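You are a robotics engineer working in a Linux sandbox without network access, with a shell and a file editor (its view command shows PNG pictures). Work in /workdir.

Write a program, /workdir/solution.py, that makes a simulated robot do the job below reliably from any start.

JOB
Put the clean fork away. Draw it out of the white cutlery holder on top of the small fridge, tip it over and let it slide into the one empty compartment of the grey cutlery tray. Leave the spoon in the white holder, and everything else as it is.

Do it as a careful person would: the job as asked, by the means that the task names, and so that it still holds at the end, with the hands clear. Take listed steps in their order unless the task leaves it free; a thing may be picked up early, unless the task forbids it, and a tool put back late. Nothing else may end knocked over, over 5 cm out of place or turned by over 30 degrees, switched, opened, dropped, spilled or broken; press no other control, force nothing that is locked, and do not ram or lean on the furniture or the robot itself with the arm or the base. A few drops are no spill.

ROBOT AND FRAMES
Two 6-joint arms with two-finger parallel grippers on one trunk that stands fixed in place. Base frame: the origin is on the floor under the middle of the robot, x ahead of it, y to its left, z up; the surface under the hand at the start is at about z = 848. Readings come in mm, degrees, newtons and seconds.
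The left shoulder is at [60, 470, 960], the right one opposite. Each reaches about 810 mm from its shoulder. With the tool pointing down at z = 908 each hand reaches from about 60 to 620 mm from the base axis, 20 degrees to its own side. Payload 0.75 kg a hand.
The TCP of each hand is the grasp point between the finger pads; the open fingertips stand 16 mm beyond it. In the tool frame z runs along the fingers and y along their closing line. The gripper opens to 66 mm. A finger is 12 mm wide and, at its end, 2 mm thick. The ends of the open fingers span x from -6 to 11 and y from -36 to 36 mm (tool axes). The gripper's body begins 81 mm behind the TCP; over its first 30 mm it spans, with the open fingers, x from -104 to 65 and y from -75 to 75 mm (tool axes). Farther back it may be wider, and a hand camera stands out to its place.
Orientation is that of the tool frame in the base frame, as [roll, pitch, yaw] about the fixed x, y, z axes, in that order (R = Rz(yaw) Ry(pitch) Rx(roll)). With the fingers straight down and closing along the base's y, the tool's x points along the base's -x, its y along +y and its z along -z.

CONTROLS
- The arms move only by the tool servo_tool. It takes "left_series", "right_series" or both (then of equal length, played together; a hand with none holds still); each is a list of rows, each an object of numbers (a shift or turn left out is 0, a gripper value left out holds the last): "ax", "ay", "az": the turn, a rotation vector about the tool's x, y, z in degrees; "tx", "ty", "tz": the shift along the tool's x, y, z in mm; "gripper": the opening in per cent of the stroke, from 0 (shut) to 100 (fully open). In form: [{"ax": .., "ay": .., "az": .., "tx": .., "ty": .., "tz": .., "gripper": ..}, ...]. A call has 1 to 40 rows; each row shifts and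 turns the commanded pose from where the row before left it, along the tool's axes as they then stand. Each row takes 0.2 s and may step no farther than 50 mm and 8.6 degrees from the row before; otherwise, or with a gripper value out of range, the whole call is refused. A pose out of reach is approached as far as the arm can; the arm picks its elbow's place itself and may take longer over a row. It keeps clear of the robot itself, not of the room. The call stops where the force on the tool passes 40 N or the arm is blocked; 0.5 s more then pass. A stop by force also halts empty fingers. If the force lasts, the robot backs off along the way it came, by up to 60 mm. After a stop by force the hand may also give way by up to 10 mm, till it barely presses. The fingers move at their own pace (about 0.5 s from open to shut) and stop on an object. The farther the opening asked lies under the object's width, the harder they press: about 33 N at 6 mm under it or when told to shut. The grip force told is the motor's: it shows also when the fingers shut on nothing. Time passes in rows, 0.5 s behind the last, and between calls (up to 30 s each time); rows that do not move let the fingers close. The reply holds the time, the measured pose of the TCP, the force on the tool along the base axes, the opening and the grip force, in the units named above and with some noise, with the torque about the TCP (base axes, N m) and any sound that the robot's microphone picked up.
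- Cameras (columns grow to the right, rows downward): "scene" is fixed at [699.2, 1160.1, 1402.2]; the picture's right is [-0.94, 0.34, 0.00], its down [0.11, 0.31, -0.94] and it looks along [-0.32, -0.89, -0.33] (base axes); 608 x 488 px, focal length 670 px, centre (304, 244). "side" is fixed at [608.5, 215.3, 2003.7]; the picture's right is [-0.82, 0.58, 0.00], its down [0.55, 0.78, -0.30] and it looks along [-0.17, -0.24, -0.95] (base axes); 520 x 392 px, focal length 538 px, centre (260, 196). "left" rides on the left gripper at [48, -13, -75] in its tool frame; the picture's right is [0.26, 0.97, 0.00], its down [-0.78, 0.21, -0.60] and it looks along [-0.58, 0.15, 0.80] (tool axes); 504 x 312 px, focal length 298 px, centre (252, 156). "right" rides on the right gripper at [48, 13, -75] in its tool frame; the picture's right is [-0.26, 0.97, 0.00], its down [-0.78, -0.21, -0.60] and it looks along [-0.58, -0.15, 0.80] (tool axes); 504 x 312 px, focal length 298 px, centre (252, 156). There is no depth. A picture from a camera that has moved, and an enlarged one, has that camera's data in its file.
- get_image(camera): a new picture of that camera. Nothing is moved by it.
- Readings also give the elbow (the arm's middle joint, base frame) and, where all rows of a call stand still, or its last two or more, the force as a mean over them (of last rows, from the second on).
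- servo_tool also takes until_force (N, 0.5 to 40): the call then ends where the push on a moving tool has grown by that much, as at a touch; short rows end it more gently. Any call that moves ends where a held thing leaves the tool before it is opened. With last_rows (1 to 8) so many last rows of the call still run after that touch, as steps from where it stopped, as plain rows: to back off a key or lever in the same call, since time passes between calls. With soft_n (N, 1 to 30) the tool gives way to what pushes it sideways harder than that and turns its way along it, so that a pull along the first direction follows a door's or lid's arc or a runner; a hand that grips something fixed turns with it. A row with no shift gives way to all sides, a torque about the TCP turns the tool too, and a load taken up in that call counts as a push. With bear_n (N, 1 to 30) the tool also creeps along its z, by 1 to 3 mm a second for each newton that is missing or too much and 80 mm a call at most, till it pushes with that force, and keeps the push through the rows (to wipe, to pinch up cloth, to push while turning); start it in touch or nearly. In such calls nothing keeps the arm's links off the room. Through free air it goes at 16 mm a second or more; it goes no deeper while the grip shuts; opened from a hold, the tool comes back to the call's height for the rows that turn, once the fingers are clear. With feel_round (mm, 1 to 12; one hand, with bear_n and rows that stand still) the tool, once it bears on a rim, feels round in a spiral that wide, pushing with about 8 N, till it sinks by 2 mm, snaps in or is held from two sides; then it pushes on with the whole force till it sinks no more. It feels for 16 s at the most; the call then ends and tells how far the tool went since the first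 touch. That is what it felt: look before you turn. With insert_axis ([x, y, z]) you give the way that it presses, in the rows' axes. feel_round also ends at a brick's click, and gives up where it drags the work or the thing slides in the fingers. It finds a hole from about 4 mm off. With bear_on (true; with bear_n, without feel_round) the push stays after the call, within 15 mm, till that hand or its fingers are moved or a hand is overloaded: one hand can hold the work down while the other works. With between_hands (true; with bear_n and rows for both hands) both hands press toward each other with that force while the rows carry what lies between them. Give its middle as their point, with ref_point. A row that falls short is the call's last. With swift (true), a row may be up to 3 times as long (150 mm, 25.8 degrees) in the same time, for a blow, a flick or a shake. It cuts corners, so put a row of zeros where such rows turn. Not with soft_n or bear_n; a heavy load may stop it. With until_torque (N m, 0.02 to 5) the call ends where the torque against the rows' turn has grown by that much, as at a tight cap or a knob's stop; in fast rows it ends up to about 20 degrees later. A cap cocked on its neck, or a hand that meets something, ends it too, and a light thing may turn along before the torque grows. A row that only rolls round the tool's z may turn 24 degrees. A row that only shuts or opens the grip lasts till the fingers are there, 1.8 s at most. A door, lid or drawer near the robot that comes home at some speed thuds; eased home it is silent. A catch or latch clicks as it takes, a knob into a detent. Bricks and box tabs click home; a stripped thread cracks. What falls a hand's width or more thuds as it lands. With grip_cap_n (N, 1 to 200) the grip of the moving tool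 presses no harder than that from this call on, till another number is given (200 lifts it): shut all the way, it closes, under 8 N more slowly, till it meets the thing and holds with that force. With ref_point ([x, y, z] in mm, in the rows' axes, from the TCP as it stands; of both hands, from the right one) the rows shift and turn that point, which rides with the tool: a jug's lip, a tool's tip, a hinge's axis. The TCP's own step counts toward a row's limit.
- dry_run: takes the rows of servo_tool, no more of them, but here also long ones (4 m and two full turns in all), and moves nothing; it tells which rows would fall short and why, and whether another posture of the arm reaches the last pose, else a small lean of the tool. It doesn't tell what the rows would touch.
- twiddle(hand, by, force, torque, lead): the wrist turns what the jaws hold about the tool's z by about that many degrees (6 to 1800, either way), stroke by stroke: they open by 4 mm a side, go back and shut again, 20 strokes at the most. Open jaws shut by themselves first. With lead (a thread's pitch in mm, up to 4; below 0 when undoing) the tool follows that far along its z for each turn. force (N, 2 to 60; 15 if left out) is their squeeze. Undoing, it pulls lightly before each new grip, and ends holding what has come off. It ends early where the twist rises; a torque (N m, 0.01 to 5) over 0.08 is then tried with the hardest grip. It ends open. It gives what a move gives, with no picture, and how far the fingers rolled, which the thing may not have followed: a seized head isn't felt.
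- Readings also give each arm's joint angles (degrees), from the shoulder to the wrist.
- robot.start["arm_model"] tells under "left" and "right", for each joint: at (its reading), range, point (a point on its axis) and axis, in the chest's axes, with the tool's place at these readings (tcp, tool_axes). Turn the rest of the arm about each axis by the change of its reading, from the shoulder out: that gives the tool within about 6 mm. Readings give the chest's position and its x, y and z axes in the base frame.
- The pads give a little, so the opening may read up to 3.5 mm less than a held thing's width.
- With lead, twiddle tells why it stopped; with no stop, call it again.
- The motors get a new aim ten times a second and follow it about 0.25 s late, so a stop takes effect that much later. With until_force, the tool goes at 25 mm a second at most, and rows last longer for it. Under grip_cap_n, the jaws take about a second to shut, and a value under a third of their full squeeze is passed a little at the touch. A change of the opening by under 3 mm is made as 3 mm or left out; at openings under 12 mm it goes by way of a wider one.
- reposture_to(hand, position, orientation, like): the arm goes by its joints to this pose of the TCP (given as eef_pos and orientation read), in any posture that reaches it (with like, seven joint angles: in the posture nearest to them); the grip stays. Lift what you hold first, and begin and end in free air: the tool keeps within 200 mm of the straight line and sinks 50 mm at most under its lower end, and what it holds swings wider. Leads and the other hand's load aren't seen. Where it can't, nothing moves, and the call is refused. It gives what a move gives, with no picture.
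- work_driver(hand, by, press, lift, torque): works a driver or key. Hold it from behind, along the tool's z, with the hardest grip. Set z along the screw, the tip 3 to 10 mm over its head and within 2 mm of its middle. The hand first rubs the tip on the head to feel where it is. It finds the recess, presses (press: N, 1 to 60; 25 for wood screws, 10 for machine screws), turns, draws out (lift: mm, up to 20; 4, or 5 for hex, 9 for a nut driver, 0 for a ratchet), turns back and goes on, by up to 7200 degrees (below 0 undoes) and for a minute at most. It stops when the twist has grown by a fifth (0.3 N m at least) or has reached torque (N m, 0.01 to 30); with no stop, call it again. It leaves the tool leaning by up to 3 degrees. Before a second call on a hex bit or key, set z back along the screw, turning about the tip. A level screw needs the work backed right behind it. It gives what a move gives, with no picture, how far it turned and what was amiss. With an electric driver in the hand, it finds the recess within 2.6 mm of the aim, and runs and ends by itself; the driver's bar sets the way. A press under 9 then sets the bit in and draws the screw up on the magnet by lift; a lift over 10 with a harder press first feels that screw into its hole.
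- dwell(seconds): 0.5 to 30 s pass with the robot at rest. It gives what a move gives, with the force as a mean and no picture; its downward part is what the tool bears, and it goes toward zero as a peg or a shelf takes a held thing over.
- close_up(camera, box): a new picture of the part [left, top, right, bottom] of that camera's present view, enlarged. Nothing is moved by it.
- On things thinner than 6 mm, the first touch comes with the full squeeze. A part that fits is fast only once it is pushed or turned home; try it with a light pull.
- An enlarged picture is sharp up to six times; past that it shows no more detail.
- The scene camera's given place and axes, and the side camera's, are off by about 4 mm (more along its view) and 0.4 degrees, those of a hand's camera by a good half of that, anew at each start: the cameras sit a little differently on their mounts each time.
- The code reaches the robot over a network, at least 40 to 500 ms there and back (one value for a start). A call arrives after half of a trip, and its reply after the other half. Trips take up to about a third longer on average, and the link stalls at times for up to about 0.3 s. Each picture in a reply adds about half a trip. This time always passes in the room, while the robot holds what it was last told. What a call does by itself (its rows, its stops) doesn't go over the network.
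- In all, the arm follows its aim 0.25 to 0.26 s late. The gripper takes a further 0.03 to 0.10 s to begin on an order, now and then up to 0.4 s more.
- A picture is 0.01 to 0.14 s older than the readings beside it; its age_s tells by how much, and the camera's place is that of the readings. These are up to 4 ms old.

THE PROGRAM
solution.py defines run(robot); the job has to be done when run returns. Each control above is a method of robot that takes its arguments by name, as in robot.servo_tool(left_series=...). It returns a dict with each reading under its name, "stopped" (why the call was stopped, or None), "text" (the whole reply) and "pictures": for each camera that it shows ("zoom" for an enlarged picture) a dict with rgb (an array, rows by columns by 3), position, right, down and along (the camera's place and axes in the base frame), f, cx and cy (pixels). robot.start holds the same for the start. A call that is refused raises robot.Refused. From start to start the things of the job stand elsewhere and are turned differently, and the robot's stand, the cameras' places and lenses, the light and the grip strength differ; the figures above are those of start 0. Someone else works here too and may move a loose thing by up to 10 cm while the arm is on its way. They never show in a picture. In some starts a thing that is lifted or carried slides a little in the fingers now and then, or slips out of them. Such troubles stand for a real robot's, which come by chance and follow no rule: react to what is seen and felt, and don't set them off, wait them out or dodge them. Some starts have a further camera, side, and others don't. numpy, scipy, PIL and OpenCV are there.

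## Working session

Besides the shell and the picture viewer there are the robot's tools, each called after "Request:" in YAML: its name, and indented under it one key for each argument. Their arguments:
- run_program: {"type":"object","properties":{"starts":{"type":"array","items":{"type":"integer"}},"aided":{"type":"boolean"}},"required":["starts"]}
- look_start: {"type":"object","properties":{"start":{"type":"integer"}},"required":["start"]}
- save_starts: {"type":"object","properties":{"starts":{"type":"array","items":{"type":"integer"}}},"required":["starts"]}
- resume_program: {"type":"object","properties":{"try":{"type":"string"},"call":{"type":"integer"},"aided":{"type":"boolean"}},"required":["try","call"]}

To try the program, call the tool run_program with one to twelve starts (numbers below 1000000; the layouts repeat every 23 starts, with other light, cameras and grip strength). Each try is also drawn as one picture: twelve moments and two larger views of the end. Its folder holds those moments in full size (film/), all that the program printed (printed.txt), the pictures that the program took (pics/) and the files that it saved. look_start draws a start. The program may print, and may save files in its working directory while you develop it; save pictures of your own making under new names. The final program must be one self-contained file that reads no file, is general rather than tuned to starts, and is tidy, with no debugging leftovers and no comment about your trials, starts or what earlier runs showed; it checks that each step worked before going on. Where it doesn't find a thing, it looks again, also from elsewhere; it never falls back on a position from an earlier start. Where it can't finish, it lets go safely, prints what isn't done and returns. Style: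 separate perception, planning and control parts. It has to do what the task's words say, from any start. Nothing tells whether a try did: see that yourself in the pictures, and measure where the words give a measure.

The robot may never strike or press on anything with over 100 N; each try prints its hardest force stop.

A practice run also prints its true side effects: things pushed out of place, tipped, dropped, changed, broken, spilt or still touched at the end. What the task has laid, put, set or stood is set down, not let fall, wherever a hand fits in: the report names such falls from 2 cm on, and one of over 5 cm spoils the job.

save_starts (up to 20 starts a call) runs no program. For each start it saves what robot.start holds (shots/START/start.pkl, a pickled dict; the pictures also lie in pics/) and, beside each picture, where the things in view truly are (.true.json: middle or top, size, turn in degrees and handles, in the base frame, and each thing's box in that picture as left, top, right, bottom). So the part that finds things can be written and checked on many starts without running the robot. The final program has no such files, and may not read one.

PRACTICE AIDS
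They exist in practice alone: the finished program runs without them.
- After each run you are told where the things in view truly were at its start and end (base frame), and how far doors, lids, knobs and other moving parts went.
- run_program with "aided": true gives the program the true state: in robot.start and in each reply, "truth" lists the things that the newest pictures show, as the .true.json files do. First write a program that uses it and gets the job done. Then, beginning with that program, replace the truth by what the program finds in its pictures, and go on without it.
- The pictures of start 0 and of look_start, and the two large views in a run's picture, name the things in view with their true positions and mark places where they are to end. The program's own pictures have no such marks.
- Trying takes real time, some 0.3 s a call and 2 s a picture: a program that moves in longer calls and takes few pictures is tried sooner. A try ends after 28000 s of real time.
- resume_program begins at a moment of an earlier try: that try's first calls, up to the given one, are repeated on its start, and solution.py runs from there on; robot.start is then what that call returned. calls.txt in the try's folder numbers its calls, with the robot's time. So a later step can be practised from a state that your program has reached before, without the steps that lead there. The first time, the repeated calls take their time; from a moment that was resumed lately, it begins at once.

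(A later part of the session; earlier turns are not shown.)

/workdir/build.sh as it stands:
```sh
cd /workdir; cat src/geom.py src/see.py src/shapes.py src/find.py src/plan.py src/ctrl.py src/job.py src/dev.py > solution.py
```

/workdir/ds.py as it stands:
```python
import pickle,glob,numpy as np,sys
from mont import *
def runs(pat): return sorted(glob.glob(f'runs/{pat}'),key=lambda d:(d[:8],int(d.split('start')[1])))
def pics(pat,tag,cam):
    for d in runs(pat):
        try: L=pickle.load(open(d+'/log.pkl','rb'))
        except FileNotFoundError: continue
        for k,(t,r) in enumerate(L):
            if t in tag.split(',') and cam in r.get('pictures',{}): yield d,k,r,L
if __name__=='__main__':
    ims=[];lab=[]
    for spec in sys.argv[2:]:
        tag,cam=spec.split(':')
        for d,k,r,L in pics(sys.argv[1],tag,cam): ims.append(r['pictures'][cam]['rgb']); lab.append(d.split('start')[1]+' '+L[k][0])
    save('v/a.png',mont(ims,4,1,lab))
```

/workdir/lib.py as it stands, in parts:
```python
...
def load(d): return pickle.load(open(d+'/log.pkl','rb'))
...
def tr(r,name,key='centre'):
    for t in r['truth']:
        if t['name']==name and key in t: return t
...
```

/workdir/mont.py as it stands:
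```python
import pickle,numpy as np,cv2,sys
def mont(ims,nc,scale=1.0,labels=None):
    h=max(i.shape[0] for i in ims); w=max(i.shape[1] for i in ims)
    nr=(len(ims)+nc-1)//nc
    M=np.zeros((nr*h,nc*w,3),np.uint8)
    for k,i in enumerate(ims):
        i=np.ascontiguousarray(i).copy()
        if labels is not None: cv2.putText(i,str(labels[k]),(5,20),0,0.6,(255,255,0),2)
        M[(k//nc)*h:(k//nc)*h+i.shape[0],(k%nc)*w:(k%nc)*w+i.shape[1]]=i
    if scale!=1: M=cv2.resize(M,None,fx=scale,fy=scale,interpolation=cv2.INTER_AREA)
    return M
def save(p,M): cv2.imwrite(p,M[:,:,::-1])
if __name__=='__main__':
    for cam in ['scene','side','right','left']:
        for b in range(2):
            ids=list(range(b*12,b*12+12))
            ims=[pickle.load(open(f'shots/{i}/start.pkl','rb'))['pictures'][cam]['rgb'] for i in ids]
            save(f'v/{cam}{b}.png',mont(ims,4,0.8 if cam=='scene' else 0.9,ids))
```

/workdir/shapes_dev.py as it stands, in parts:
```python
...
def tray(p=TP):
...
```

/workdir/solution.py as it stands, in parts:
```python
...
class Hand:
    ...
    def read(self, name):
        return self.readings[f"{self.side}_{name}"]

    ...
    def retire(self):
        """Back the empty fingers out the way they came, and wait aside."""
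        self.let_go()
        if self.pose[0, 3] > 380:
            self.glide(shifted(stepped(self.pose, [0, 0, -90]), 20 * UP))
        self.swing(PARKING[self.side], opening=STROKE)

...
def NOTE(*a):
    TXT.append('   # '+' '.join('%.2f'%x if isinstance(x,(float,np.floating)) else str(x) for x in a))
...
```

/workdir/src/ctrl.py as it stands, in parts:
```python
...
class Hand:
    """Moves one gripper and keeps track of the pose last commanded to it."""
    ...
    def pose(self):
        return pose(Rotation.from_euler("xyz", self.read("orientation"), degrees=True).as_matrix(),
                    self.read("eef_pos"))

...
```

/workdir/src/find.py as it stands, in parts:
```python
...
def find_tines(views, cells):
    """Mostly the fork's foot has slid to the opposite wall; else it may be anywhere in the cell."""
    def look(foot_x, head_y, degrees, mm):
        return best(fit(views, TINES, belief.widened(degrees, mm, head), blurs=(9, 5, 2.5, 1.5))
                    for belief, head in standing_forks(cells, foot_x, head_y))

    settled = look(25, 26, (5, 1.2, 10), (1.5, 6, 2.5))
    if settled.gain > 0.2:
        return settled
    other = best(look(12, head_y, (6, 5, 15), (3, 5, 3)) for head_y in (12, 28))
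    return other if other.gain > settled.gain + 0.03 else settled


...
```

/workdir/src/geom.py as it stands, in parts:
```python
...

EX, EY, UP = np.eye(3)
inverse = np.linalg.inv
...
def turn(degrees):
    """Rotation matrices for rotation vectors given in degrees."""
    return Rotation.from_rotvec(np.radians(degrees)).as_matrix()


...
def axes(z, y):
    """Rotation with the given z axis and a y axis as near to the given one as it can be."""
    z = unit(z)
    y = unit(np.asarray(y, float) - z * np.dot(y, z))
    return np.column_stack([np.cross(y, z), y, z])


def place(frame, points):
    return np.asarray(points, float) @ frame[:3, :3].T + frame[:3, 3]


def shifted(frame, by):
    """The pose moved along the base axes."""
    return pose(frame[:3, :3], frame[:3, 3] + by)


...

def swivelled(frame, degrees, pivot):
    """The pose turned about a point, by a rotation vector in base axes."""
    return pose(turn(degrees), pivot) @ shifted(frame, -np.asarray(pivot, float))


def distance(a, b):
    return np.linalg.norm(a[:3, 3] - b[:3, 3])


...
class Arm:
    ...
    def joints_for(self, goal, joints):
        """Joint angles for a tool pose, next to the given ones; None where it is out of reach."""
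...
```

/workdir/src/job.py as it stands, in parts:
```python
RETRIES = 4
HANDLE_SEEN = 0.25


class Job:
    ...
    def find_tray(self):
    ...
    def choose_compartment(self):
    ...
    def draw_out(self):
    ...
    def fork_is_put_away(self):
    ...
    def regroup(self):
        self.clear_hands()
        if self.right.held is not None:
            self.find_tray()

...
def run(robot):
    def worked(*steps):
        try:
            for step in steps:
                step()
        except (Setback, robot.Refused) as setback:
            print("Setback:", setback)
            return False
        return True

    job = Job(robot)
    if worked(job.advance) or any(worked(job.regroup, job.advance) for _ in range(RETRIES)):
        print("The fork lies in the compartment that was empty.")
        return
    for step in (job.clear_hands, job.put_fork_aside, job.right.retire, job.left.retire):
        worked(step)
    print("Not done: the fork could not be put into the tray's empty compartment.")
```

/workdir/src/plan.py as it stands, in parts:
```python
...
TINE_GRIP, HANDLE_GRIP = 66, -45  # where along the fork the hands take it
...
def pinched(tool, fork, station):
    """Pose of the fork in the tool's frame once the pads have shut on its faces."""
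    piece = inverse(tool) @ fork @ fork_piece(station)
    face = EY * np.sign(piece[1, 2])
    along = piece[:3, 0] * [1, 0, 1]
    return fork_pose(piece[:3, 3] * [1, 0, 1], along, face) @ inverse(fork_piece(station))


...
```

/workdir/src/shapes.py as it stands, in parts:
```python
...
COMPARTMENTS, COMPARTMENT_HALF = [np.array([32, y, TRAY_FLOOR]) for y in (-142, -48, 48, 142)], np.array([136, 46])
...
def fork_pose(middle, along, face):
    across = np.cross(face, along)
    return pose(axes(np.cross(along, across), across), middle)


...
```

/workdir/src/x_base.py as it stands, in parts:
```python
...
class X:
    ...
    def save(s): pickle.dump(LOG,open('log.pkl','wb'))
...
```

```bash
cd /workdir; python3 - <<'E'
s=open('src/geom.py').read()
a=s.index("def swivelled"); b=s.index("def distance")
s=s[:a]+s[b:]
open('src/geom.py','w').write(s)
s=open('src/find.py').read()
s=s.replace("Mostly the fork's foot has slid to the opposite wall; else it may be anywhere in the cell.","The fork's foot slides to the wall opposite its head, unless it catches somewhere else in the cell.")
open('src/find.py','w').write(s)
s=open('src/job.py').read()
s=s.replace("RETRIES = 4\nHANDLE_SEEN = 0.25\n","RETRIES = 4\n").replace("HANDLE_SEEN","0.25")
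s=s.replace("Not done: the fork could not be put into the tray's empty compartment.","Not done: the fork has not been seen lying in the tray's empty compartment.")
open('src/job.py','w').write(s)
E
cat > final.py <<'E'
import re
def part(n): return ''.join(l for l in open(f'/workdir/src/{n}.py') if not l.lstrip().startswith('NOTE(')).strip('\n')+'\n'
def head(t): return '\n\n# '+'-'*110+'\n# '+t+'\n# '+'-'*110+'\n\n'
doc='''"""Moves the fork from the cutlery holder into the empty compartment of the cutlery tray.

The left hand pinches the tines, which are all that stands out of the holder, and draws the fork
out. The right hand takes it by the handle, tips it over and lowers it into the compartment.
Things are found by fitting their edges to the pictures of the hand cameras, anew from close by
before each grasp, as the arms' readings are not exact. Lengths are in mm, angles in degrees.
"""
'''
g=part('geom'); i=g.index('EX, EY, UP')
out=doc+g[:i].rstrip('\n')+'\n'+head('Geometry')+g[i:]
out+=head('Perception: fitting edge models to pictures')+part('see')+head('Perception: the shapes of the things')+part('shapes')
out+=head('Perception: finding the things')+part('find')+head('Planning')+part('plan')+head('Control: one hand')+part('ctrl')+head('Control: the job')+part('job')
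open('/workdir/solution.py','w').write(out)
E
python3 final.py; python3 -c "import solution"; wc -l solution.py; awk 'length>120' solution.py | wc -l; python3 -m pyflakes solution.py 2>&1 | head; python3 - <<'E'
import re
s=open('/workdir/solution.py').read()
for n in set(re.findall(r'def (\w+)',s)+re.findall(r'^([A-Z_]+)\b',s,re.M)):
    if len(re.findall(r'\b'+n+r'\b',s))<2: print('unused',n)
E
sed -n '/^RETRIES/,$p' solution.py
```

```text
975 solution.py
0
python3.13: No module named pyflakes
RETRIES = 4


class Job:
    """The steps of the job, and what is known of the things."""

    def __init__(self, robot):
        readings = dict(robot.start)
        self.left, self.right = (Hand(robot, side, readings) for side in ("left", "right"))
        self.holder = self.tray = self.goal = None
        self.cells = (1, -1)        # the holder's cells in which the fork may stand
        self.way_out = None         # the left hand's aims, from the grasp to above the holder

    def find_tray(self):
        hand = self.right
        for y in (-200, -80, -320):
            spot = (580, y, TOP)
            hand.swing(viewpoint(hand, spot, facing_down(15, 15), 500))
            tray = search(hand.look(), TRAY, spot)
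            if tray.match > 0.3:
                self.tray = tray
                return
        raise Setback("the tray was not found")

    def choose_compartment(self):
        hand = self.right
        for offset in (-45, -110, 30):
            hand.glide(viewpoint(hand, place(self.tray.frame, [32, offset, 20]), facing_down(8, 15), 520, 0.15))
            view = hand.look()
            self.tray = track_loose(view, TRAY, self.tray)
            marks, shown = np.transpose([clutter(view, stepped(self.tray.frame, middle)) for middle in COMPARTMENTS])
            if self.tray.match > 0.35 and shown[np.argmin(marks)] > 0.9 and marks.min() < 0.13:
                self.goal = COMPARTMENTS[np.argmin(marks)]
                return
        raise Setback("no empty compartment was found")

    def find_holder(self):
        """Returns an enlarged view of its rim from the front, in the holder's frame."""
        hand = self.left
        for x, y in ((580, 80), (560, 200), (560, -30)):
            hand.swing(viewpoint(hand, (x, y, TOP + 80), facing_down(25, -35), 420), opening=STROKE)
            holder = search(hand.look(), HOLDER, (x, y, TOP))
            if holder.gain < 0.15:
                continue
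            rim = place(holder.frame, [0, 0, HOLDER_RIM])
            hand.glide(easiest(hand, [viewpoint(hand, rim, facing_down(pitch, -35), 270) for pitch in (30, 38, 46)]))
            view = hand.look()
            holder = track_loose(view, HOLDER, holder)
            if holder.gain > 0.26:
                self.holder = holder
                top = place(holder.frame, list(product((-50, 50), (-60, 60), (HOLDER_RIM - 20, HOLDER_RIM + 55))))
                view = hand.look_closely(view, top)
                return view.relative_to(fit([view], HOLDER, holder, 500, (5, 2.5, 1.5)).frame)
        raise Setback("the holder was not found")

    def watch_holder(self, allowed=15, needed=0.15):
        """A look on the way to the fork; returns the view in the holder's frame."""
        view, before = self.left.look(), self.holder
        self.holder = track_loose(view, HOLDER, before)
        if self.holder.gain < needed or distance(self.holder.frame, before.frame) > allowed:
            raise Setback("the holder is no longer where it was")
        return view.relative_to(self.holder.frame)

    def draw_out(self):
        hand = self.left
        front = self.find_holder()
        standing = find_tines([front], self.cells)
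        if standing.match < 0.13:
            raise Setback("the fork does not show in the holder")

        def grasp(back=0):
            return stepped(tine_grasp(hand, self.holder.frame, standing.frame), [0, 0, -back])

        hand.swing(viewpoint(hand, place(self.holder.frame, [-10, 25, HOLDER_RIM]), SIDE_ON, 250))
        self.watch_holder(130, 0.28)
        for _ in range(3):
            hand.reach(grasp(50), 4)
            standing = find_tines([front, self.watch_holder(30, 0.22)], self.cells)
            if distance(hand.pose, grasp(50)) < 14 and angle(hand.pose, grasp(50)) < 7:
                break
        if standing.match < 0.16:
            raise Setback("the fork does not show in the holder")
        self.cells = (np.sign(standing.frame[1, 3]),)
        for _ in range(3):
            hand.reach(grasp(), 2)
            self.watch_holder()
            if distance(hand.pose, grasp()) < 3:
                break
        fork, tool = self.holder.frame @ standing.frame, hand.pose
        hand.grip(0)
        if not 1.2 < hand.read("opening") < 5:
            raise Setback("the fingers did not shut on the tines")
        held = pinched(tool, fork, TINE_GRIP)
        loosened, clear = drawing_path(hand, tool, held, place(self.holder.frame, [0, 25 * self.cells[0], 0]))
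        self.way_out = [hand.aim, hand.leading(loosened), clear]
        hand.glide(*self.way_out[1:], step=12)
        hand.held = held
        if self.tines_slipped():
            raise Setback("the fork has slipped in the fingers")

    def tines_slipped(self):
        """The tines thin out to their tips, so the fingers close further as the fork slides down."""
        return self.left.read("opening") < 1.2

    def stand_back(self):
        """Lowers the fork into its cell again; less far if it hangs lower or may have fallen back in."""
        grasp, loosened, clear = self.way_out
        self.left.glide(clear, loosened, shifted(grasp, (42 if self.tines_slipped() else 3) * UP), step=12)
        self.left.let_go()

    def find_handle(self):
        """The right hand looks at the fork that hangs from the left one."""
        giver, taker = self.left, self.right
        expected = Belief(giver.pose @ giver.held, np.ones(6)).widened((14, 4, 4), 10, giver.pose[:3, 3])
        for yaw, dip, reach in ((25, 15, 210), (10, 15, 220), (25, 25, 240)):
            rotation = turn(-yaw * UP) @ turn(-dip * EX) @ axes(EY, -EX)
            taker.swing(viewpoint(taker, place(expected.frame, fork_point(-15)), rotation, reach, -0.05))
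            view = taker.look()
            fork = fit([view], STEM, as_seen_from(view, expected), 16000)
            if fork.match > 0.25:
                return fork
            expected = expected.widened((14, 3, 3), 5, giver.pose[:3, 3])
        raise Setback("the fork does not show in the left hand")

    def hand_over(self):
        giver, taker = self.left, self.right
        giver.glide(MEETING)
        giver.settle(MEETING, 5, 2)
        fork = self.find_handle()
        for offset, tolerance in (((20, 35, -70), 6), ((0, 15, -35), 3), *[((0, 0, 0), 2)] * 3):
            taker.reach(stepped(handle_grasp(fork.frame), offset), tolerance)
            fork = track(taker.look(), STEM, fork)
            if fork.match < 0.15:
                raise Setback("the handle went out of sight")
            if distance(taker.pose, handle_grasp(fork.frame)) < 3:
                break
        held = pinched(taker.pose, fork.frame, HANDLE_GRIP)
        taker.grip(0)
        found = find_in_hand(taker.look(), taker.pose, held)
        if found.match < 0.15 or np.linalg.norm(place(found.frame, fork_point(HANDLE_GRIP)) - 4 * UP) > 10:
            raise Setback("the fingers did not shut on the handle")
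        giver.held, taker.held = None, held
        giver.grip(45)
        giver.nudge(stepped(giver.pose, [0, 0, -70]))
        giver.glide(shifted(giver.aim, [-60, 150, 20]), step=35, opening=STROKE)
        self.watch_handle()
        taker.glide(shifted(taker.aim, -50 * EY))

    def watch_handle(self):
        """Follows the fork if it slides in the fingers; returns the view."""
        hand = self.right
        view = hand.look()
        found = find_in_hand(view, hand.pose, hand.held)
        if found.match > 0.2:
            hand.held = pinched(np.eye(4), found.frame, HANDLE_GRIP)
        return view

    def watch_tray(self, view):
        tray = track_loose(view, TRAY, self.tray)
        if tray.match < 0.25:
            raise Setback("the tray is no longer in sight")
        before, self.tray = self.tray, tray
        if distance(tray.frame, before.frame) > 45:
            raise Setback("the tray has been moved")

    def laying(self, back=0, above=0):
        """The right hand's pose on its way into the compartment."""
        hand, tray = self.right, self.tray.frame
        return shifted(laying_pose(hand, hand.held, tray, self.goal), above * UP - back * tray[:3, 0])

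    def lay_down(self):
        hand = self.right
        hand.swing(self.laying(150, 195), step=25)
        self.watch_tray(self.watch_handle())
        hand.glide(self.laying(90, 105))
        self.watch_tray(self.watch_handle())
        hand.reach(self.laying(25, 55), 3)
        self.watch_handle()
        hand.reach(self.laying(), 2.5, step=8)
        hand.let_go()
        hand.rise()

    def fork_is_put_away(self):
        hand = self.right
        hand.glide(viewpoint(hand, place(self.tray.frame, self.goal), facing_down(15, 15), 330, -0.1), opening=STROKE)
        view = hand.look()
        self.watch_tray(view)
        floor = stepped(self.tray.frame, self.goal)
        view = hand.look_closely(view, place(floor, ring(*COMPARTMENT_HALF, 5, 0)[0]))
        fork = find_lying(view.within(bare_floor(view, floor)), floor, 20, [0])
        ends = place(inverse(floor) @ fork.frame, [-FORK_HALF * EX, FORK_HALF * EX])
        return fork.gain > 0.12 and np.all(np.abs(ends[:, :2]) < COMPARTMENT_HALF + 3)

    def advance(self):
        """Carries on from wherever the fork now is."""
        if self.left.held is None and self.right.held is None:
            if self.way_out and self.fork_is_put_away():
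                return
            if self.goal is None:
                self.find_tray()
                self.choose_compartment()
            self.draw_out()
        if self.right.held is None:
            self.hand_over()
        self.lay_down()
        if not self.fork_is_put_away():
            raise Setback("the fork does not show in the compartment")

    def clear_hands(self):
        """An empty hand goes aside; a hand that has a sure hold of the fork keeps it."""
        if self.right.held is None:
            self.right.retire()
        elif self.right.pose[2, 3] < TOP + 120:
            self.right.rise()
        if self.left.held is not None and self.tines_slipped():
            self.stand_back()
        if self.left.held is None:
            self.left.retire()

    def regroup(self):
        self.clear_hands()
        if self.right.held is not None:
            self.find_tray()

    def put_fork_aside(self):
        """The left hand stands it back in the holder; the right one lowers it where the tray last was."""
        if self.left.held is not None:
            self.stand_back()
        if self.right.held is not None:
            self.right.swing(self.laying(150, 195))
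            self.right.glide(self.laying(25, 55))
            self.right.glide(self.laying(), until_force=20)


def run(robot):
    def worked(*steps):
        try:
            for step in steps:
                step()
        except (Setback, robot.Refused) as setback:
            print("Setback:", setback)
            return False
        return True

    job = Job(robot)
    if worked(job.advance) or any(worked(job.regroup, job.advance) for _ in range(RETRIES)):
        print("The fork lies in the compartment that was empty.")
        return
    for step in (job.clear_hands, job.put_fork_aside, job.right.retire, job.left.retire):
        worked(step)
    print("Not done: the fork has not been seen lying in the tray's empty compartment.")
```

```bash
cd /workdir; python3 - <<'E'
s=open('src/job.py').read()
s=s.replace('''        if self.left.held is None and self.right.held is None:
            if self.way_out and self.fork_is_put_away():
                return
            if self.goal is None:
                self.find_tray()
                self.choose_compartment()
            self.draw_out()
''','''        if self.left.held is None:
            self.find_tray()
        if self.goal is None:
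            self.choose_compartment()
        if self.left.held is None and self.right.held is None:
            if self.way_out:
                if self.fork_is_put_away():
                    return
                self.right.retire()
            self.draw_out()
''')
a=s.index("    def regroup(self):"); b=s.index("    def put_fork_aside")
s=s[:a]+s[b:]
s=s.replace("worked(job.regroup, job.advance)","worked(job.clear_hands, job.advance)")
open('src/job.py','w').write(s)
E
python3 final.py; python3 -c "import solution"; grep -c "NOTE\|regroup" solution.py; cp solution.py old/final_a.py
```

```text
0
```

Request:
run_program:
  starts: [1104,1205,1306,1407,1508,1609,1710,1811,1912,2013,2114,2215]

```text
start 1104: the program ran to its end; ended at 120 s after 63 calls; force stops 0; side effects: none; picture: runs/023_start1104/film.png
truly, at the start (base frame, mm): fork middle [530.0, 136.0, 947.0], turned 160.0 degrees; cutlery tray top [569.0, -122.0, 854.0], turned 90.0 degrees; tablespoon middle [528.0, 95.0, 951.0], turned -175.0 degrees; bottle opener middle [394.0, -250.0, 866.0], turned 94.0 degrees; teaspoon middle [510.0, -1.0, 861.0], turned 180.0 degrees; spoon middle [556.0, -197.0, 863.0], turned 179.0 degrees; cutlery tray middle [536.0, -170.0, 870.0], turned 90.0 degrees; spoon middle [586.0, -240.0, 863.0], turned -179.0 degrees; cutlery holder middle [536.0, 110.0, 917.0], turned 90.0 degrees; spoon middle [570.0, -278.0, 885.0], turned 89.0 degrees; teaspoon middle [626.0, -52.0, 861.0], turned -180.0 degrees; teaspoon middle [628.0, -22.0, 861.0], turned -180.0 degrees
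truly, at the end (base frame, mm): fork middle [555.0, -112.0, 861.0], turned 4.0 degrees; cutlery tray top [566.0, -125.0, 854.0], turned 91.0 degrees; tablespoon middle [527.0, 96.0, 951.0], turned -176.0 degrees; cutlery tray middle [533.0, -173.0, 870.0], turned 91.0 degrees; bottle opener middle [392.0, -255.0, 866.0], turned 95.0 degrees; spoon middle [554.0, -200.0, 863.0], turned 180.0 degrees; teaspoon middle [505.0, -5.0, 861.0], turned -179.0 degrees; spoon middle [584.0, -243.0, 863.0], turned -178.0 degrees; spoon middle [568.0, -281.0, 885.0], turned 90.0 degrees; teaspoon middle [622.0, -54.0, 861.0], turned -179.0 degrees; teaspoon middle [623.0, -24.0, 861.0], turned -179.0 degrees; cutlery holder middle [535.0, 111.0, 917.0], turned 89.0 degrees
The fork lies in the compartment that was empty.

start 1205: the program ran to its end; ended at 89 s after 59 calls; force stops 0; side effects: none; picture: runs/023_start1205/film.png
truly, at the start (base frame, mm): fork middle [574.0, 86.0, 947.0], turned 160.0 degrees; cutlery tray top [613.0, -172.0, 854.0], turned 90.0 degrees; tablespoon middle [572.0, 45.0, 951.0], turned -175.0 degrees; bottle opener middle [438.0, -300.0, 866.0], turned 94.0 degrees; teaspoon middle [554.0, -51.0, 861.0], turned 180.0 degrees; spoon middle [600.0, -247.0, 863.0], turned 179.0 degrees; cutlery tray middle [580.0, -220.0, 870.0], turned 90.0 degrees; spoon middle [630.0, -290.0, 863.0], turned -179.0 degrees; spoon middle [614.0, -328.0, 885.0], turned 89.0 degrees; cutlery holder middle [580.0, 60.0, 917.0], turned 90.0 degrees; teaspoon middle [670.0, -102.0, 861.0], turned -180.0 degrees; teaspoon middle [672.0, -72.0, 861.0], turned -180.0 degrees
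truly, at the end (base frame, mm): fork middle [599.0, -165.0, 861.0], turned 5.0 degrees; cutlery tray top [613.0, -172.0, 854.0], turned 90.0 degrees; tablespoon middle [572.0, 45.0, 951.0], turned -175.0 degrees; bottle opener middle [438.0, -300.0, 866.0], turned 94.0 degrees; spoon middle [600.0, -247.0, 863.0], turned 179.0 degrees; cutlery tray middle [580.0, -220.0, 870.0], turned 90.0 degrees; teaspoon middle [554.0, -51.0, 861.0], turned -180.0 degrees; spoon middle [630.0, -290.0, 863.0], turned -179.0 degrees; spoon middle [613.0, -328.0, 885.0], turned 89.0 degrees; teaspoon middle [670.0, -102.0, 861.0], turned -180.0 degrees; teaspoon middle [672.0, -72.0, 861.0], turned -180.0 degrees; cutlery holder middle [580.0, 60.0, 917.0], turned 90.0 degrees
truly, parts that move: light switch rocker turns from -7 (shut) to 7 (open) degrees: 7 at the start, 7 to 7 on the way, 7 at the end
The fork lies in the compartment that was empty.

start 1306: the program ran to its end; ended at 113 s after 56 calls; force stops 0; side effects: none; picture: runs/023_start1306/film.png
truly, at the start (base frame, mm): fork middle [547.0, 136.0, 947.0], turned 160.0 degrees; cutlery tray top [586.0, -122.0, 854.0], turned 90.0 degrees; tablespoon middle [545.0, 95.0, 951.0], turned -175.0 degrees; bottle opener middle [411.0, -250.0, 866.0], turned 94.0 degrees; teaspoon middle [527.0, -1.0, 861.0], turned 180.0 degrees; spoon middle [573.0, -197.0, 863.0], turned 179.0 degrees; cutlery tray middle [553.0, -170.0, 870.0], turned 90.0 degrees; spoon middle [603.0, -240.0, 863.0], turned -179.0 degrees; spoon middle [587.0, -278.0, 885.0], turned 89.0 degrees; cutlery holder middle [553.0, 110.0, 917.0], turned 90.0 degrees; teaspoon middle [643.0, -52.0, 861.0], turned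 -180.0 degrees; teaspoon middle [645.0, -22.0, 861.0], turned -180.0 degrees
truly, at the end (base frame, mm): fork middle [574.0, -115.0, 861.0], turned 5.0 degrees; cutlery tray top [586.0, -122.0, 854.0], turned 90.0 degrees; tablespoon middle [544.0, 95.0, 951.0], turned -176.0 degrees; bottle opener middle [411.0, -250.0, 866.0], turned 94.0 degrees; spoon middle [573.0, -197.0, 863.0], turned 179.0 degrees; cutlery tray middle [553.0, -170.0, 870.0], turned 90.0 degrees; teaspoon middle [527.0, -1.0, 861.0], turned 180.0 degrees; spoon middle [603.0, -240.0, 863.0], turned -179.0 degrees; spoon middle [587.0, -278.0, 885.0], turned 89.0 degrees; teaspoon middle [643.0, -52.0, 861.0], turned -180.0 degrees; teaspoon middle [645.0, -22.0, 861.0], turned -180.0 degrees; cutlery holder middle [552.0, 110.0, 917.0], turned 89.0 degrees
The fork lies in the compartment that was empty.

start 1407: the program ran to its end; ended at 92 s after 59 calls; force stops 0; side effects: none; picture: runs/023_start1407/film.png
truly, at the start (base frame, mm): fork middle [532.0, 86.0, 947.0], turned 160.0 degrees; cutlery tray top [571.0, -172.0, 854.0], turned 90.0 degrees; tablespoon middle [530.0, 45.0, 951.0], turned -175.0 degrees; bottle opener middle [396.0, -300.0, 866.0], turned 94.0 degrees; teaspoon middle [512.0, -51.0, 861.0], turned 180.0 degrees; spoon middle [558.0, -247.0, 863.0], turned 179.0 degrees; cutlery tray middle [538.0, -220.0, 870.0], turned 90.0 degrees; spoon middle [588.0, -290.0, 863.0], turned -179.0 degrees; spoon middle [572.0, -328.0, 885.0], turned 89.0 degrees; cutlery holder middle [538.0, 60.0, 917.0], turned 90.0 degrees; teaspoon middle [628.0, -102.0, 861.0], turned -180.0 degrees; teaspoon middle [630.0, -72.0, 861.0], turned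 -180.0 degrees
truly, at the end (base frame, mm): fork middle [557.0, -167.0, 861.0], turned 0.0 degrees; cutlery tray top [571.0, -172.0, 854.0], turned 90.0 degrees; tablespoon middle [529.0, 46.0, 951.0], turned -175.0 degrees; bottle opener middle [396.0, -300.0, 866.0], turned 94.0 degrees; cutlery tray middle [538.0, -220.0, 870.0], turned 90.0 degrees; spoon middle [558.0, -247.0, 863.0], turned 179.0 degrees; teaspoon middle [512.0, -51.0, 861.0], turned 180.0 degrees; spoon middle [588.0, -290.0, 863.0], turned -179.0 degrees; spoon middle [572.0, -328.0, 885.0], turned 89.0 degrees; teaspoon middle [628.0, -102.0, 861.0], turned -180.0 degrees; teaspoon middle [630.0, -72.0, 861.0], turned -180.0 degrees; cutlery holder middle [537.0, 61.0, 917.0], turned 90.0 degrees
The fork lies in the compartment that was empty.

start 1508: the program ran to its end; ended at 125 s after 68 calls; force stops 0; side effects: none; picture: runs/023_start1508/film.png
truly, at the start (base frame, mm): fork middle [607.0, 86.0, 947.0], turned 160.0 degrees; cutlery tray top [646.0, -172.0, 854.0], turned 90.0 degrees; tablespoon middle [605.0, 45.0, 951.0], turned -175.0 degrees; bottle opener middle [471.0, -300.0, 866.0], turned 94.0 degrees; teaspoon middle [587.0, -51.0, 861.0], turned -180.0 degrees; spoon middle [633.0, -247.0, 863.0], turned 179.0 degrees; cutlery tray middle [613.0, -220.0, 870.0], turned 90.0 degrees; cutlery holder middle [613.0, 60.0, 917.0], turned 90.0 degrees
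truly, at the end (base frame, mm): fork middle [641.0, -167.0, 861.0], turned -2.0 degrees; cutlery tray top [646.0, -172.0, 854.0], turned 90.0 degrees; tablespoon middle [605.0, 45.0, 951.0], turned -174.0 degrees; bottle opener middle [471.0, -300.0, 866.0], turned 94.0 degrees; spoon middle [633.0, -247.0, 863.0], turned 179.0 degrees; cutlery tray middle [613.0, -220.0, 870.0], turned 90.0 degrees; teaspoon middle [587.0, -51.0, 861.0], turned -180.0 degrees; spoon middle [663.0, -290.0, 863.0], turned -179.0 degrees; spoon middle [647.0, -328.0, 885.0], turned 89.0 degrees; teaspoon middle [703.0, -102.0, 861.0], turned -180.0 degrees; teaspoon middle [705.0, -72.0, 861.0], turned -180.0 degrees; cutlery holder middle [613.0, 61.0, 917.0], turned 89.0 degrees
The fork lies in the compartment that was empty.

start 1609: the program ran to its end; ended at 100 s after 60 calls; force stops 0; side effects: none; picture: runs/023_start1609/film.png
truly, at the start (base frame, mm): fork middle [547.0, 136.0, 947.0], turned 160.0 degrees; cutlery tray top [586.0, -122.0, 854.0], turned 90.0 degrees; tablespoon middle [545.0, 95.0, 951.0], turned -175.0 degrees; bottle opener middle [411.0, -250.0, 866.0], turned 94.0 degrees; teaspoon middle [527.0, -1.0, 861.0], turned 180.0 degrees; spoon middle [573.0, -197.0, 863.0], turned 179.0 degrees; cutlery tray middle [553.0, -170.0, 870.0], turned 90.0 degrees; cutlery holder middle [553.0, 110.0, 917.0], turned 90.0 degrees; spoon middle [603.0, -240.0, 863.0], turned -179.0 degrees; spoon middle [587.0, -278.0, 885.0], turned 89.0 degrees; teaspoon middle [643.0, -52.0, 861.0], turned -180.0 degrees; teaspoon middle [645.0, -22.0, 861.0], turned -180.0 degrees
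truly, at the end (base frame, mm): fork middle [572.0, -110.0, 861.0], turned 5.0 degrees; cutlery tray top [586.0, -122.0, 854.0], turned 90.0 degrees; tablespoon middle [545.0, 95.0, 951.0], turned -175.0 degrees; bottle opener middle [411.0, -250.0, 866.0], turned 94.0 degrees; spoon middle [573.0, -197.0, 863.0], turned 179.0 degrees; cutlery tray middle [553.0, -170.0, 870.0], turned 90.0 degrees; teaspoon middle [527.0, -1.0, 861.0], turned 180.0 degrees; spoon middle [603.0, -240.0, 863.0], turned -179.0 degrees; spoon middle [587.0, -278.0, 885.0], turned 89.0 degrees; teaspoon middle [643.0, -52.0, 861.0], turned -180.0 degrees; teaspoon middle [645.0, -22.0, 861.0], turned -180.0 degrees; cutlery holder middle [553.0, 110.0, 917.0], turned 90.0 degrees
The fork lies in the compartment that was empty.

start 1710: the program ran to its end; ended at 95 s after 64 calls; force stops 0; side effects: none; picture: runs/023_start1710/film.png
truly, at the start (base frame, mm): fork middle [639.0, 136.0, 947.0], turned 160.0 degrees; cutlery tray top [678.0, -122.0, 854.0], turned 90.0 degrees; tablespoon middle [637.0, 95.0, 951.0], turned -175.0 degrees; bottle opener middle [503.0, -250.0, 866.0], turned 94.0 degrees; teaspoon middle [619.0, -1.0, 861.0], turned 180.0 degrees; spoon middle [665.0, -197.0, 863.0], turned 179.0 degrees; cutlery tray middle [645.0, -170.0, 870.0], turned 90.0 degrees
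truly, at the end (base frame, mm): fork middle [652.0, -105.0, 861.0], turned 3.0 degrees; cutlery tray top [678.0, -122.0, 854.0], turned 90.0 degrees; tablespoon middle [636.0, 95.0, 951.0], turned -175.0 degrees; bottle opener middle [503.0, -250.0, 866.0], turned 94.0 degrees; spoon middle [665.0, -197.0, 863.0], turned 179.0 degrees; cutlery tray middle [645.0, -170.0, 870.0], turned 90.0 degrees; teaspoon middle [619.0, -1.0, 861.0], turned 180.0 degrees; spoon middle [695.0, -240.0, 863.0], turned -179.0 degrees; spoon middle [679.0, -278.0, 885.0], turned 89.0 degrees; teaspoon middle [735.0, -52.0, 861.0], turned -180.0 degrees; teaspoon middle [737.0, -22.0, 861.0], turned -180.0 degrees; cutlery holder middle [644.0, 111.0, 917.0], turned 89.0 degrees
The fork lies in the compartment that was empty.

start 1811: the program ran to its end; ended at 104 s after 61 calls; force stops 0; side effects: none; picture: runs/023_start1811/film.png
truly, at the start (base frame, mm): fork middle [562.0, 136.0, 947.0], turned 160.0 degrees; cutlery tray top [601.0, -122.0, 854.0], turned 90.0 degrees; tablespoon middle [560.0, 95.0, 951.0], turned -175.0 degrees; bottle opener middle [426.0, -250.0, 866.0], turned 94.0 degrees; cutlery holder middle [568.0, 110.0, 917.0], turned 90.0 degrees; teaspoon middle [542.0, -1.0, 861.0], turned 180.0 degrees; spoon middle [588.0, -197.0, 863.0], turned 179.0 degrees; cutlery tray middle [568.0, -170.0, 870.0], turned 90.0 degrees; spoon middle [618.0, -240.0, 863.0], turned -179.0 degrees; spoon middle [602.0, -278.0, 885.0], turned 89.0 degrees; teaspoon middle [658.0, -52.0, 861.0], turned -180.0 degrees
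truly, at the end (base frame, mm): fork middle [584.0, -110.0, 861.0], turned 1.0 degrees; cutlery tray top [601.0, -122.0, 854.0], turned 90.0 degrees; tablespoon middle [560.0, 95.0, 951.0], turned -175.0 degrees; bottle opener middle [426.0, -250.0, 866.0], turned 94.0 degrees; cutlery tray middle [568.0, -170.0, 870.0], turned 90.0 degrees; spoon middle [588.0, -197.0, 863.0], turned 179.0 degrees; teaspoon middle [542.0, -1.0, 861.0], turned 180.0 degrees; spoon middle [618.0, -240.0, 863.0], turned -179.0 degrees; spoon middle [602.0, -278.0, 885.0], turned 89.0 degrees; teaspoon middle [658.0, -52.0, 861.0], turned -180.0 degrees; teaspoon middle [660.0, -22.0, 861.0], turned -180.0 degrees; cutlery holder middle [568.0, 110.0, 917.0], turned 90.0 degrees
The fork lies in the compartment that was empty.

start 1912: the program ran to its end; ended at 120 s after 77 calls; force stops 0; side effects: none; picture: runs/023_start1912/film.png
truly, at the start (base frame, mm): fork middle [606.0, 174.0, 941.0], turned 152.0 degrees; cutlery tray top [643.0, -90.0, 854.0], turned 90.0 degrees; tablespoon middle [602.0, 137.0, 948.0], turned 172.0 degrees; bottle opener middle [468.0, -218.0, 866.0], turned 94.0 degrees; teaspoon middle [584.0, 31.0, 861.0], turned 180.0 degrees; spoon middle [630.0, -165.0, 863.0], turned 179.0 degrees; cutlery tray middle [610.0, -138.0, 870.0], turned 90.0 degrees; spoon middle [660.0, -208.0, 863.0], turned -179.0 degrees; spoon middle [644.0, -246.0, 885.0], turned 89.0 degrees
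truly, at the end (base frame, mm): fork middle [626.0, -86.0, 861.0], turned 4.0 degrees; cutlery tray top [643.0, -90.0, 854.0], turned 90.0 degrees; tablespoon middle [602.0, 137.0, 948.0], turned 172.0 degrees; bottle opener middle [468.0, -218.0, 866.0], turned 94.0 degrees; spoon middle [630.0, -165.0, 863.0], turned 179.0 degrees; cutlery tray middle [610.0, -138.0, 870.0], turned 90.0 degrees; teaspoon middle [584.0, 31.0, 861.0], turned 180.0 degrees; spoon middle [660.0, -208.0, 863.0], turned -179.0 degrees; spoon middle [644.0, -246.0, 885.0], turned 89.0 degrees; teaspoon middle [700.0, -20.0, 861.0], turned -180.0 degrees; teaspoon middle [702.0, 10.0, 861.0], turned -180.0 degrees; cutlery holder middle [610.0, 147.0, 914.0], turned 90.0 degrees
truly, parts that move: light switch rocker turns from -7 (shut) to 7 (open) degrees: 7 at the start, 7 to 7 on the way, 7 at the end
The fork lies in the compartment that was empty.

start 2013: the program ran to its end; ended at 103 s after 72 calls; force stops 0; side effects: none; picture: runs/023_start2013/film.png
truly, at the start (base frame, mm): fork middle [561.0, 86.0, 947.0], turned 160.0 degrees; cutlery tray top [600.0, -172.0, 854.0], turned 90.0 degrees; tablespoon middle [559.0, 45.0, 951.0], turned -175.0 degrees; bottle opener middle [425.0, -300.0, 866.0], turned 94.0 degrees; teaspoon middle [541.0, -51.0, 861.0], turned 180.0 degrees; spoon middle [587.0, -247.0, 863.0], turned 179.0 degrees; cutlery tray middle [567.0, -220.0, 870.0], turned 90.0 degrees; spoon middle [617.0, -290.0, 863.0], turned -179.0 degrees; spoon middle [601.0, -328.0, 885.0], turned 89.0 degrees; cutlery holder middle [567.0, 60.0, 917.0], turned 90.0 degrees; teaspoon middle [657.0, -102.0, 861.0], turned -180.0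 degrees; teaspoon middle [659.0, -72.0, 861.0], turned -180.0 degrees
truly, at the end (base frame, mm): fork middle [590.0, -169.0, 861.0], turned 4.0 degrees; cutlery tray top [600.0, -172.0, 854.0], turned 90.0 degrees; tablespoon middle [559.0, 45.0, 951.0], turned -175.0 degrees; bottle opener middle [425.0, -300.0, 866.0], turned 94.0 degrees; spoon middle [587.0, -247.0, 863.0], turned 179.0 degrees; cutlery tray middle [567.0, -220.0, 870.0], turned 90.0 degrees; teaspoon middle [541.0, -51.0, 861.0], turned 180.0 degrees; spoon middle [617.0, -290.0, 863.0], turned -179.0 degrees; spoon middle [601.0, -328.0, 885.0], turned 89.0 degrees; teaspoon middle [657.0, -102.0, 861.0], turned -180.0 degrees; teaspoon middle [659.0, -72.0, 861.0], turned -180.0 degrees; cutlery holder middle [567.0, 60.0, 917.0], turned 90.0 degrees
truly, parts that move: light switch rocker turns from -7 (shut) to 7 (open) degrees: 7 at the start, 7 to 7 on the way, 7 at the end
The fork lies in the compartment that was empty.

start 2114: the program ran to its end; ended at 93 s after 54 calls; force stops 0; side effects: none; picture: runs/023_start2114/film.png
truly, at the start (base frame, mm): fork middle [562.0, 136.0, 947.0], turned 160.0 degrees; cutlery tray top [601.0, -122.0, 854.0], turned 90.0 degrees; tablespoon middle [560.0, 95.0, 951.0], turned -175.0 degrees; bottle opener middle [426.0, -250.0, 866.0], turned 94.0 degrees; teaspoon middle [542.0, -1.0, 861.0], turned 180.0 degrees; spoon middle [588.0, -197.0, 863.0], turned 179.0 degrees; cutlery tray middle [568.0, -170.0, 870.0], turned 90.0 degrees; cutlery holder middle [568.0, 110.0, 917.0], turned 90.0 degrees; spoon middle [618.0, -240.0, 863.0], turned -179.0 degrees; spoon middle [602.0, -278.0, 885.0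], turned 89.0 degrees; teaspoon middle [658.0, -52.0, 861.0], turned -180.0 degrees; teaspoon middle [660.0, -22.0, 861.0], turned -180.0 degrees
truly, at the end (base frame, mm): fork middle [588.0, -119.0, 861.0], turned 1.0 degrees; cutlery tray top [601.0, -122.0, 854.0], turned 90.0 degrees; tablespoon middle [560.0, 95.0, 951.0], turned -175.0 degrees; bottle opener middle [426.0, -250.0, 866.0], turned 94.0 degrees; spoon middle [588.0, -197.0, 863.0], turned 179.0 degrees; cutlery tray middle [568.0, -170.0, 870.0], turned 90.0 degrees; teaspoon middle [542.0, -1.0, 861.0], turned 180.0 degrees; spoon middle [618.0, -240.0, 863.0], turned -179.0 degrees; spoon middle [602.0, -278.0, 885.0], turned 89.0 degrees; teaspoon middle [658.0, -52.0, 861.0], turned -180.0 degrees; teaspoon middle [660.0, -22.0, 861.0], turned -180.0 degrees; cutlery holder middle [568.0, 110.0, 917.0], turned 90.0 degrees
The fork lies in the compartment that was empty.

start 2215: the program ran to its end; ended at 107 s after 54 calls; force stops 0; side effects: none; picture: runs/023_start2215/film.png
truly, at the start (base frame, mm): fork middle [606.0, 173.0, 941.0], turned 153.0 degrees; cutlery tray top [643.0, -91.0, 854.0], turned 90.0 degrees; tablespoon middle [603.0, 136.0, 948.0], turned 173.0 degrees; bottle opener middle [468.0, -219.0, 866.0], turned 94.0 degrees; teaspoon middle [584.0, 30.0, 861.0], turned 180.0 degrees; spoon middle [630.0, -166.0, 863.0], turned 179.0 degrees; cutlery tray middle [610.0, -139.0, 870.0], turned 90.0 degrees; spoon middle [660.0, -209.0, 863.0], turned -179.0 degrees; cutlery holder middle [610.0, 146.0, 914.0], turned 90.0 degrees; spoon middle [644.0, -247.0, 885.0], turned 89.0 degrees
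truly, at the end (base frame, mm): fork middle [605.0, -89.0, 861.0], turned 5.0 degrees; cutlery tray top [643.0, -91.0, 854.0], turned 90.0 degrees; tablespoon middle [603.0, 136.0, 948.0], turned 173.0 degrees; bottle opener middle [468.0, -219.0, 866.0], turned 94.0 degrees; spoon middle [630.0, -166.0, 863.0], turned 179.0 degrees; cutlery tray middle [610.0, -139.0, 870.0], turned 90.0 degrees; teaspoon middle [584.0, 30.0, 861.0], turned -180.0 degrees; spoon middle [660.0, -209.0, 863.0], turned -179.0 degrees; spoon middle [644.0, -247.0, 885.0], turned 89.0 degrees; teaspoon middle [700.0, -21.0, 861.0], turned -180.0 degrees; teaspoon middle [702.0, 9.0, 861.0], turned -180.0 degrees; cutlery holder middle [610.0, 146.0, 914.0], turned 90.0 degrees
truly, parts that move: light switch rocker turns from -7 (shut) to 7 (open) degrees: 7 at the start, 7 to 7 on the way, 7 at the end
The fork lies in the compartment that was empty.
```

View /workdir/runs/023_start1104/film.png

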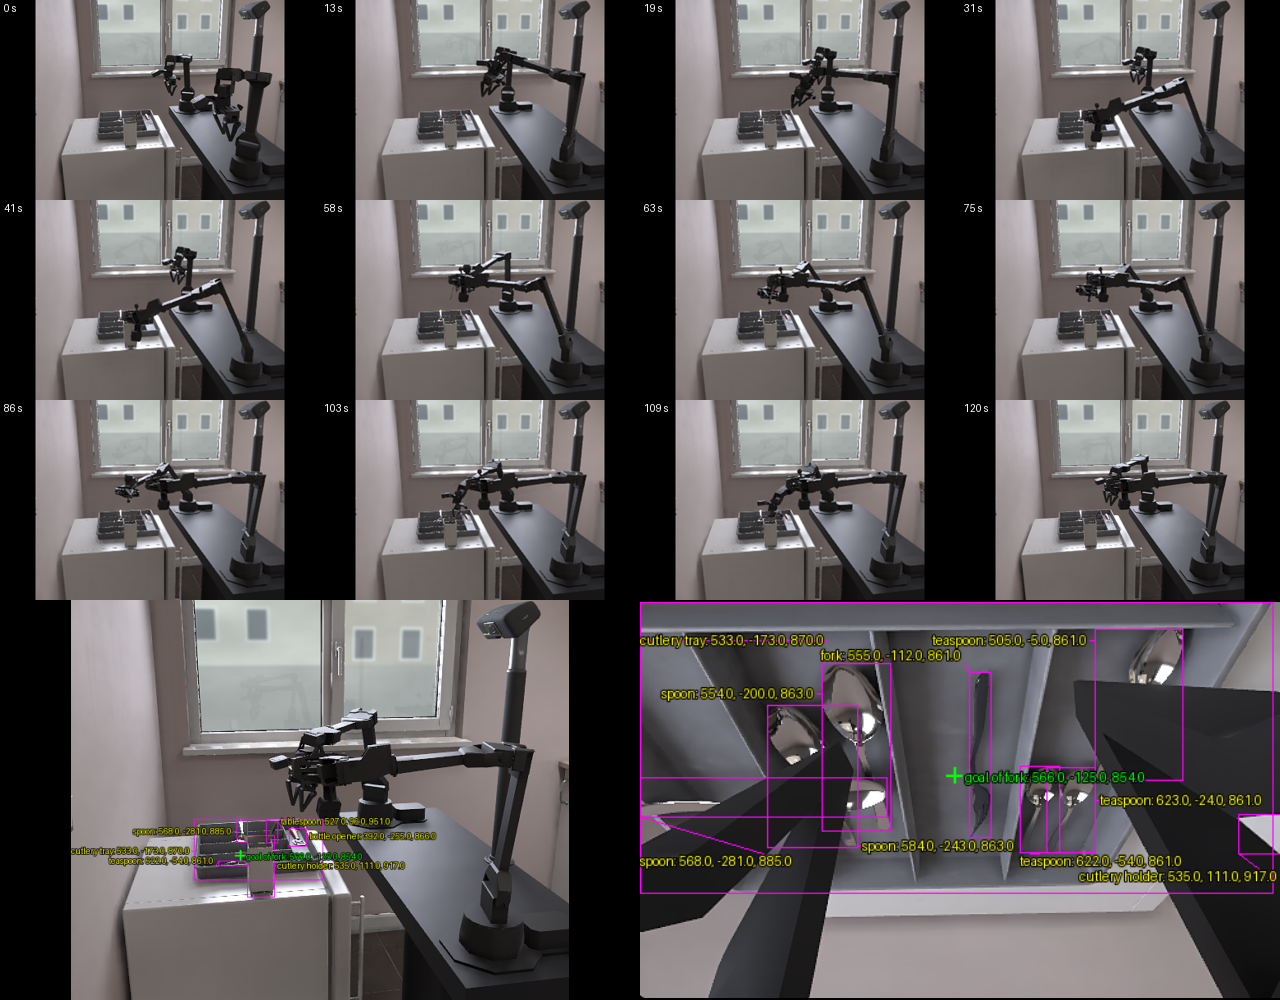

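```bash
cd /workdir; python3 - <<'E'
from lib import *
from ds import runs
from PIL import Image
ims=[];lab=[]
for d in runs('023*'):
    f=sorted(glob.glob(d+'/pics/*zoom.png'))[-1]; a=np.array(Image.open(f).convert('RGB'))
    ims.append(cv2.resize(a,(300,int(300*a.shape[0]/a.shape[1])))); lab.append(d.split('start')[1])
save('v/a.png',mont(ims,4,1,lab))
E
```

```text
(no output)
```

View /workdir/v/a.png

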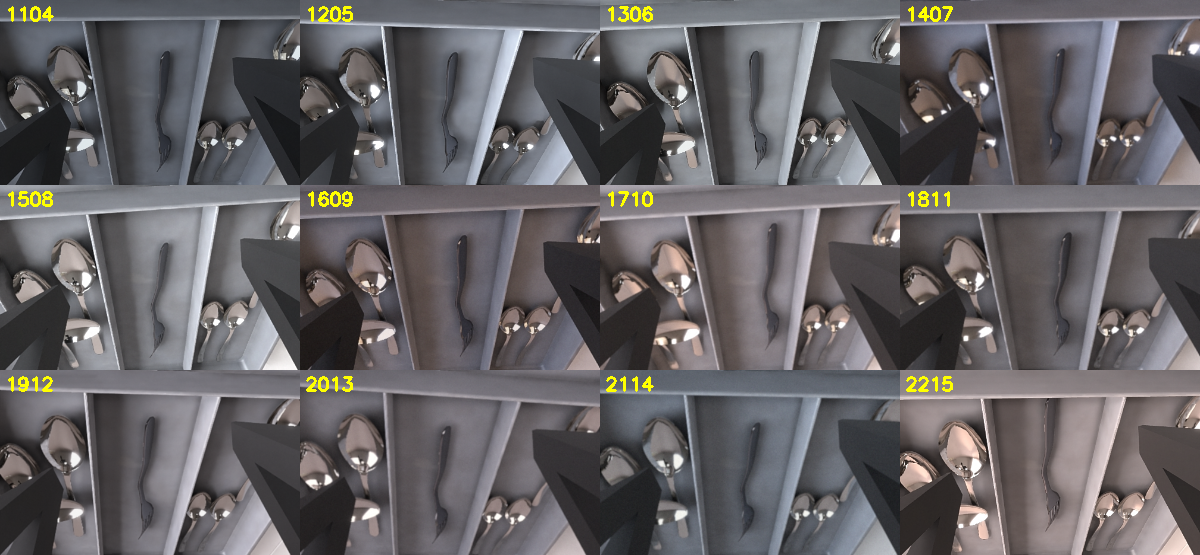

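```bash
cd /workdir; cat > t39.py <<'E'
from lib import *
exec(open('/workdir/src/ctrl.py').read())
st=pickle.load(open('/workdir/shots/0/start.pkl','rb'))
class R: start=st
h=Hand(R,'right',dict(st))
for al in((-.87,.1,.49),(-.91,.1,.41),(-.81,.1,.57)):
  held=pinched(np.eye(4),fork_pose(np.array([-38,2,24.]),np.array(al),EY),HANDLE_GRIP)
  for tx,ty in((610,-138),(650,-170),(650,-220),(650,-138)):
    tray=pose(np.eye(3),(tx,ty,850)); middle=COMPARTMENTS[2]; along=tray[:3,:3]@turn(5*EY)@EX; row=[]
    for roll,short in product((12,18,24,30),(0,12,24)):
        rotation=axes(along,turn(roll*along)@tray[:3,1])@axes(held[:3,0],EY).T
        tool=pose(rotation,place(tray,middle+(-short,0.5*roll,0))-rotation@held[:3,3])
        tips=place(inverse(tray)@tool,[[x,y,18] for x in(-6,11) for y in(-3,3)]); tool=shifted(tool,(6-tips[:,2].min())*UP)
        q=h.arm.joints_for(shifted(tool,(-25,0,55)),h.arm.rest); q0=h.arm.joints_for(tool,h.arm.rest)
        row.append('%3s/%-3s'%('--' if q0 is None else int(q0[2]),'--' if q is None else int(q[2]))+(' |' if short==24 else ''))
    print(al[2],tx,ty,' '.join(row))
E
python3 t39.py; python3 - <<'E'
import re,glob
# where the fork ended, relative to the goal, in all finished runs with the present laying pose
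from lib import *
from ds import runs
o=[]
for d in runs('01[234]*')+runs('02[012]*'):
    L=[(t,r) for t,r in load(d) if t.startswith('fork_is') and r.get('pictures')]
    if L:
        f,t=tr(L[-1][1],'fork'),tr(L[-1][1],'cutlery tray')
        if f and t and f['centre'][2]<865: o.append((int(t['centre'][0]),int(t['centre'][1]),int(f['centre'][0]-t['centre'][0]-32),int(f['centre'][1]-t['centre'][1]-48)))
print(sorted(o))
E
```

```text
0.49 610 -138  47/51   52/56   57/60  |  53/57   57/61   62/65  |  57/62   62/66   66/69  |  62/66   66/70   70/73  |
0.49 650 -170  37/43   44/49   50/54  |  43/49   49/55   55/59  |  49/54   54/59   59/64  |  53/59   58/63   63/67  |
0.49 650 -220  53/57   58/62   62/66  |  57/61   61/66   66/70  |  60/65   65/69   69/73  |  63/68   68/72   72/76  |
0.49 650 -138  --/28   29/37   38/44  |  29/38   38/45   45/50  |  38/45   45/51   51/56  |  44/51   50/56   55/60  |
0.41 610 -138  37/43   44/49   50/54  |  45/50   51/55   56/59  |  51/55   56/60   60/64  |  56/61   60/65   65/69  |
0.41 650 -170  15/31   32/40   41/46  |  31/40   40/47   47/52  |  39/47   46/52   52/57  |  45/52   52/57   57/62  |
0.41 650 -220  43/49   50/55   55/59  |  48/54   54/59   59/64  |  53/58   58/63   63/67  |  57/62   62/67   66/71  |
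0.41 650 -138  --/--   --/20   22/33  |  --/22   23/34   35/42  |  22/35   35/43   43/49  |  34/43   42/49   49/54  |
0.57 610 -138  55/59   59/63   63/66  |  59/63   63/67   67/70  |  63/67   67/71   71/74  |  67/71   70/74   74/77  |
0.57 650 -170  47/53   53/57   58/62  |  52/57   57/62   62/66  |  56/61   61/65   65/69  |  60/65   64/69   68/73  |
0.57 650 -220  60/65   65/69   69/73  |  64/68   68/72   72/76  |  67/71   71/75   75/78  |  69/74   73/78   77/81  |
0.57 650 -138  34/42   42/48   48/53  |  41/48   48/53   53/58  |  47/53   52/58   57/62  |  51/57   57/62   61/66  |
[(515, -220, 2, 10), (518, -220, -1, 6), (518, -220, -1, 7), (528, -170, -10, 14), (528, -170, -6, 14), (536, -173, -6, 16), (538, -220, -6, 3), (541, -171, -19, 10), (541, -171, -9, 9), (553, -170, -10, 5), (567, -220, -8, 0), (568, -170, -12, 16), (568, -170, -5, 5), (579, -221, -10, 7), (607, -270, -8, 7), (607, -270, -4, 10), (607, -270, -1, 8), (608, -140, -22, 3), (610, -263, -8, 11), (610, -263, 0, 7), (610, -139, -31, 0), (613, -220, -6, 5), (643, -222, -30, 10), (645, -170, -29, 14), (645, -170, -27, 17), (650, -170, -31, 13)]
```

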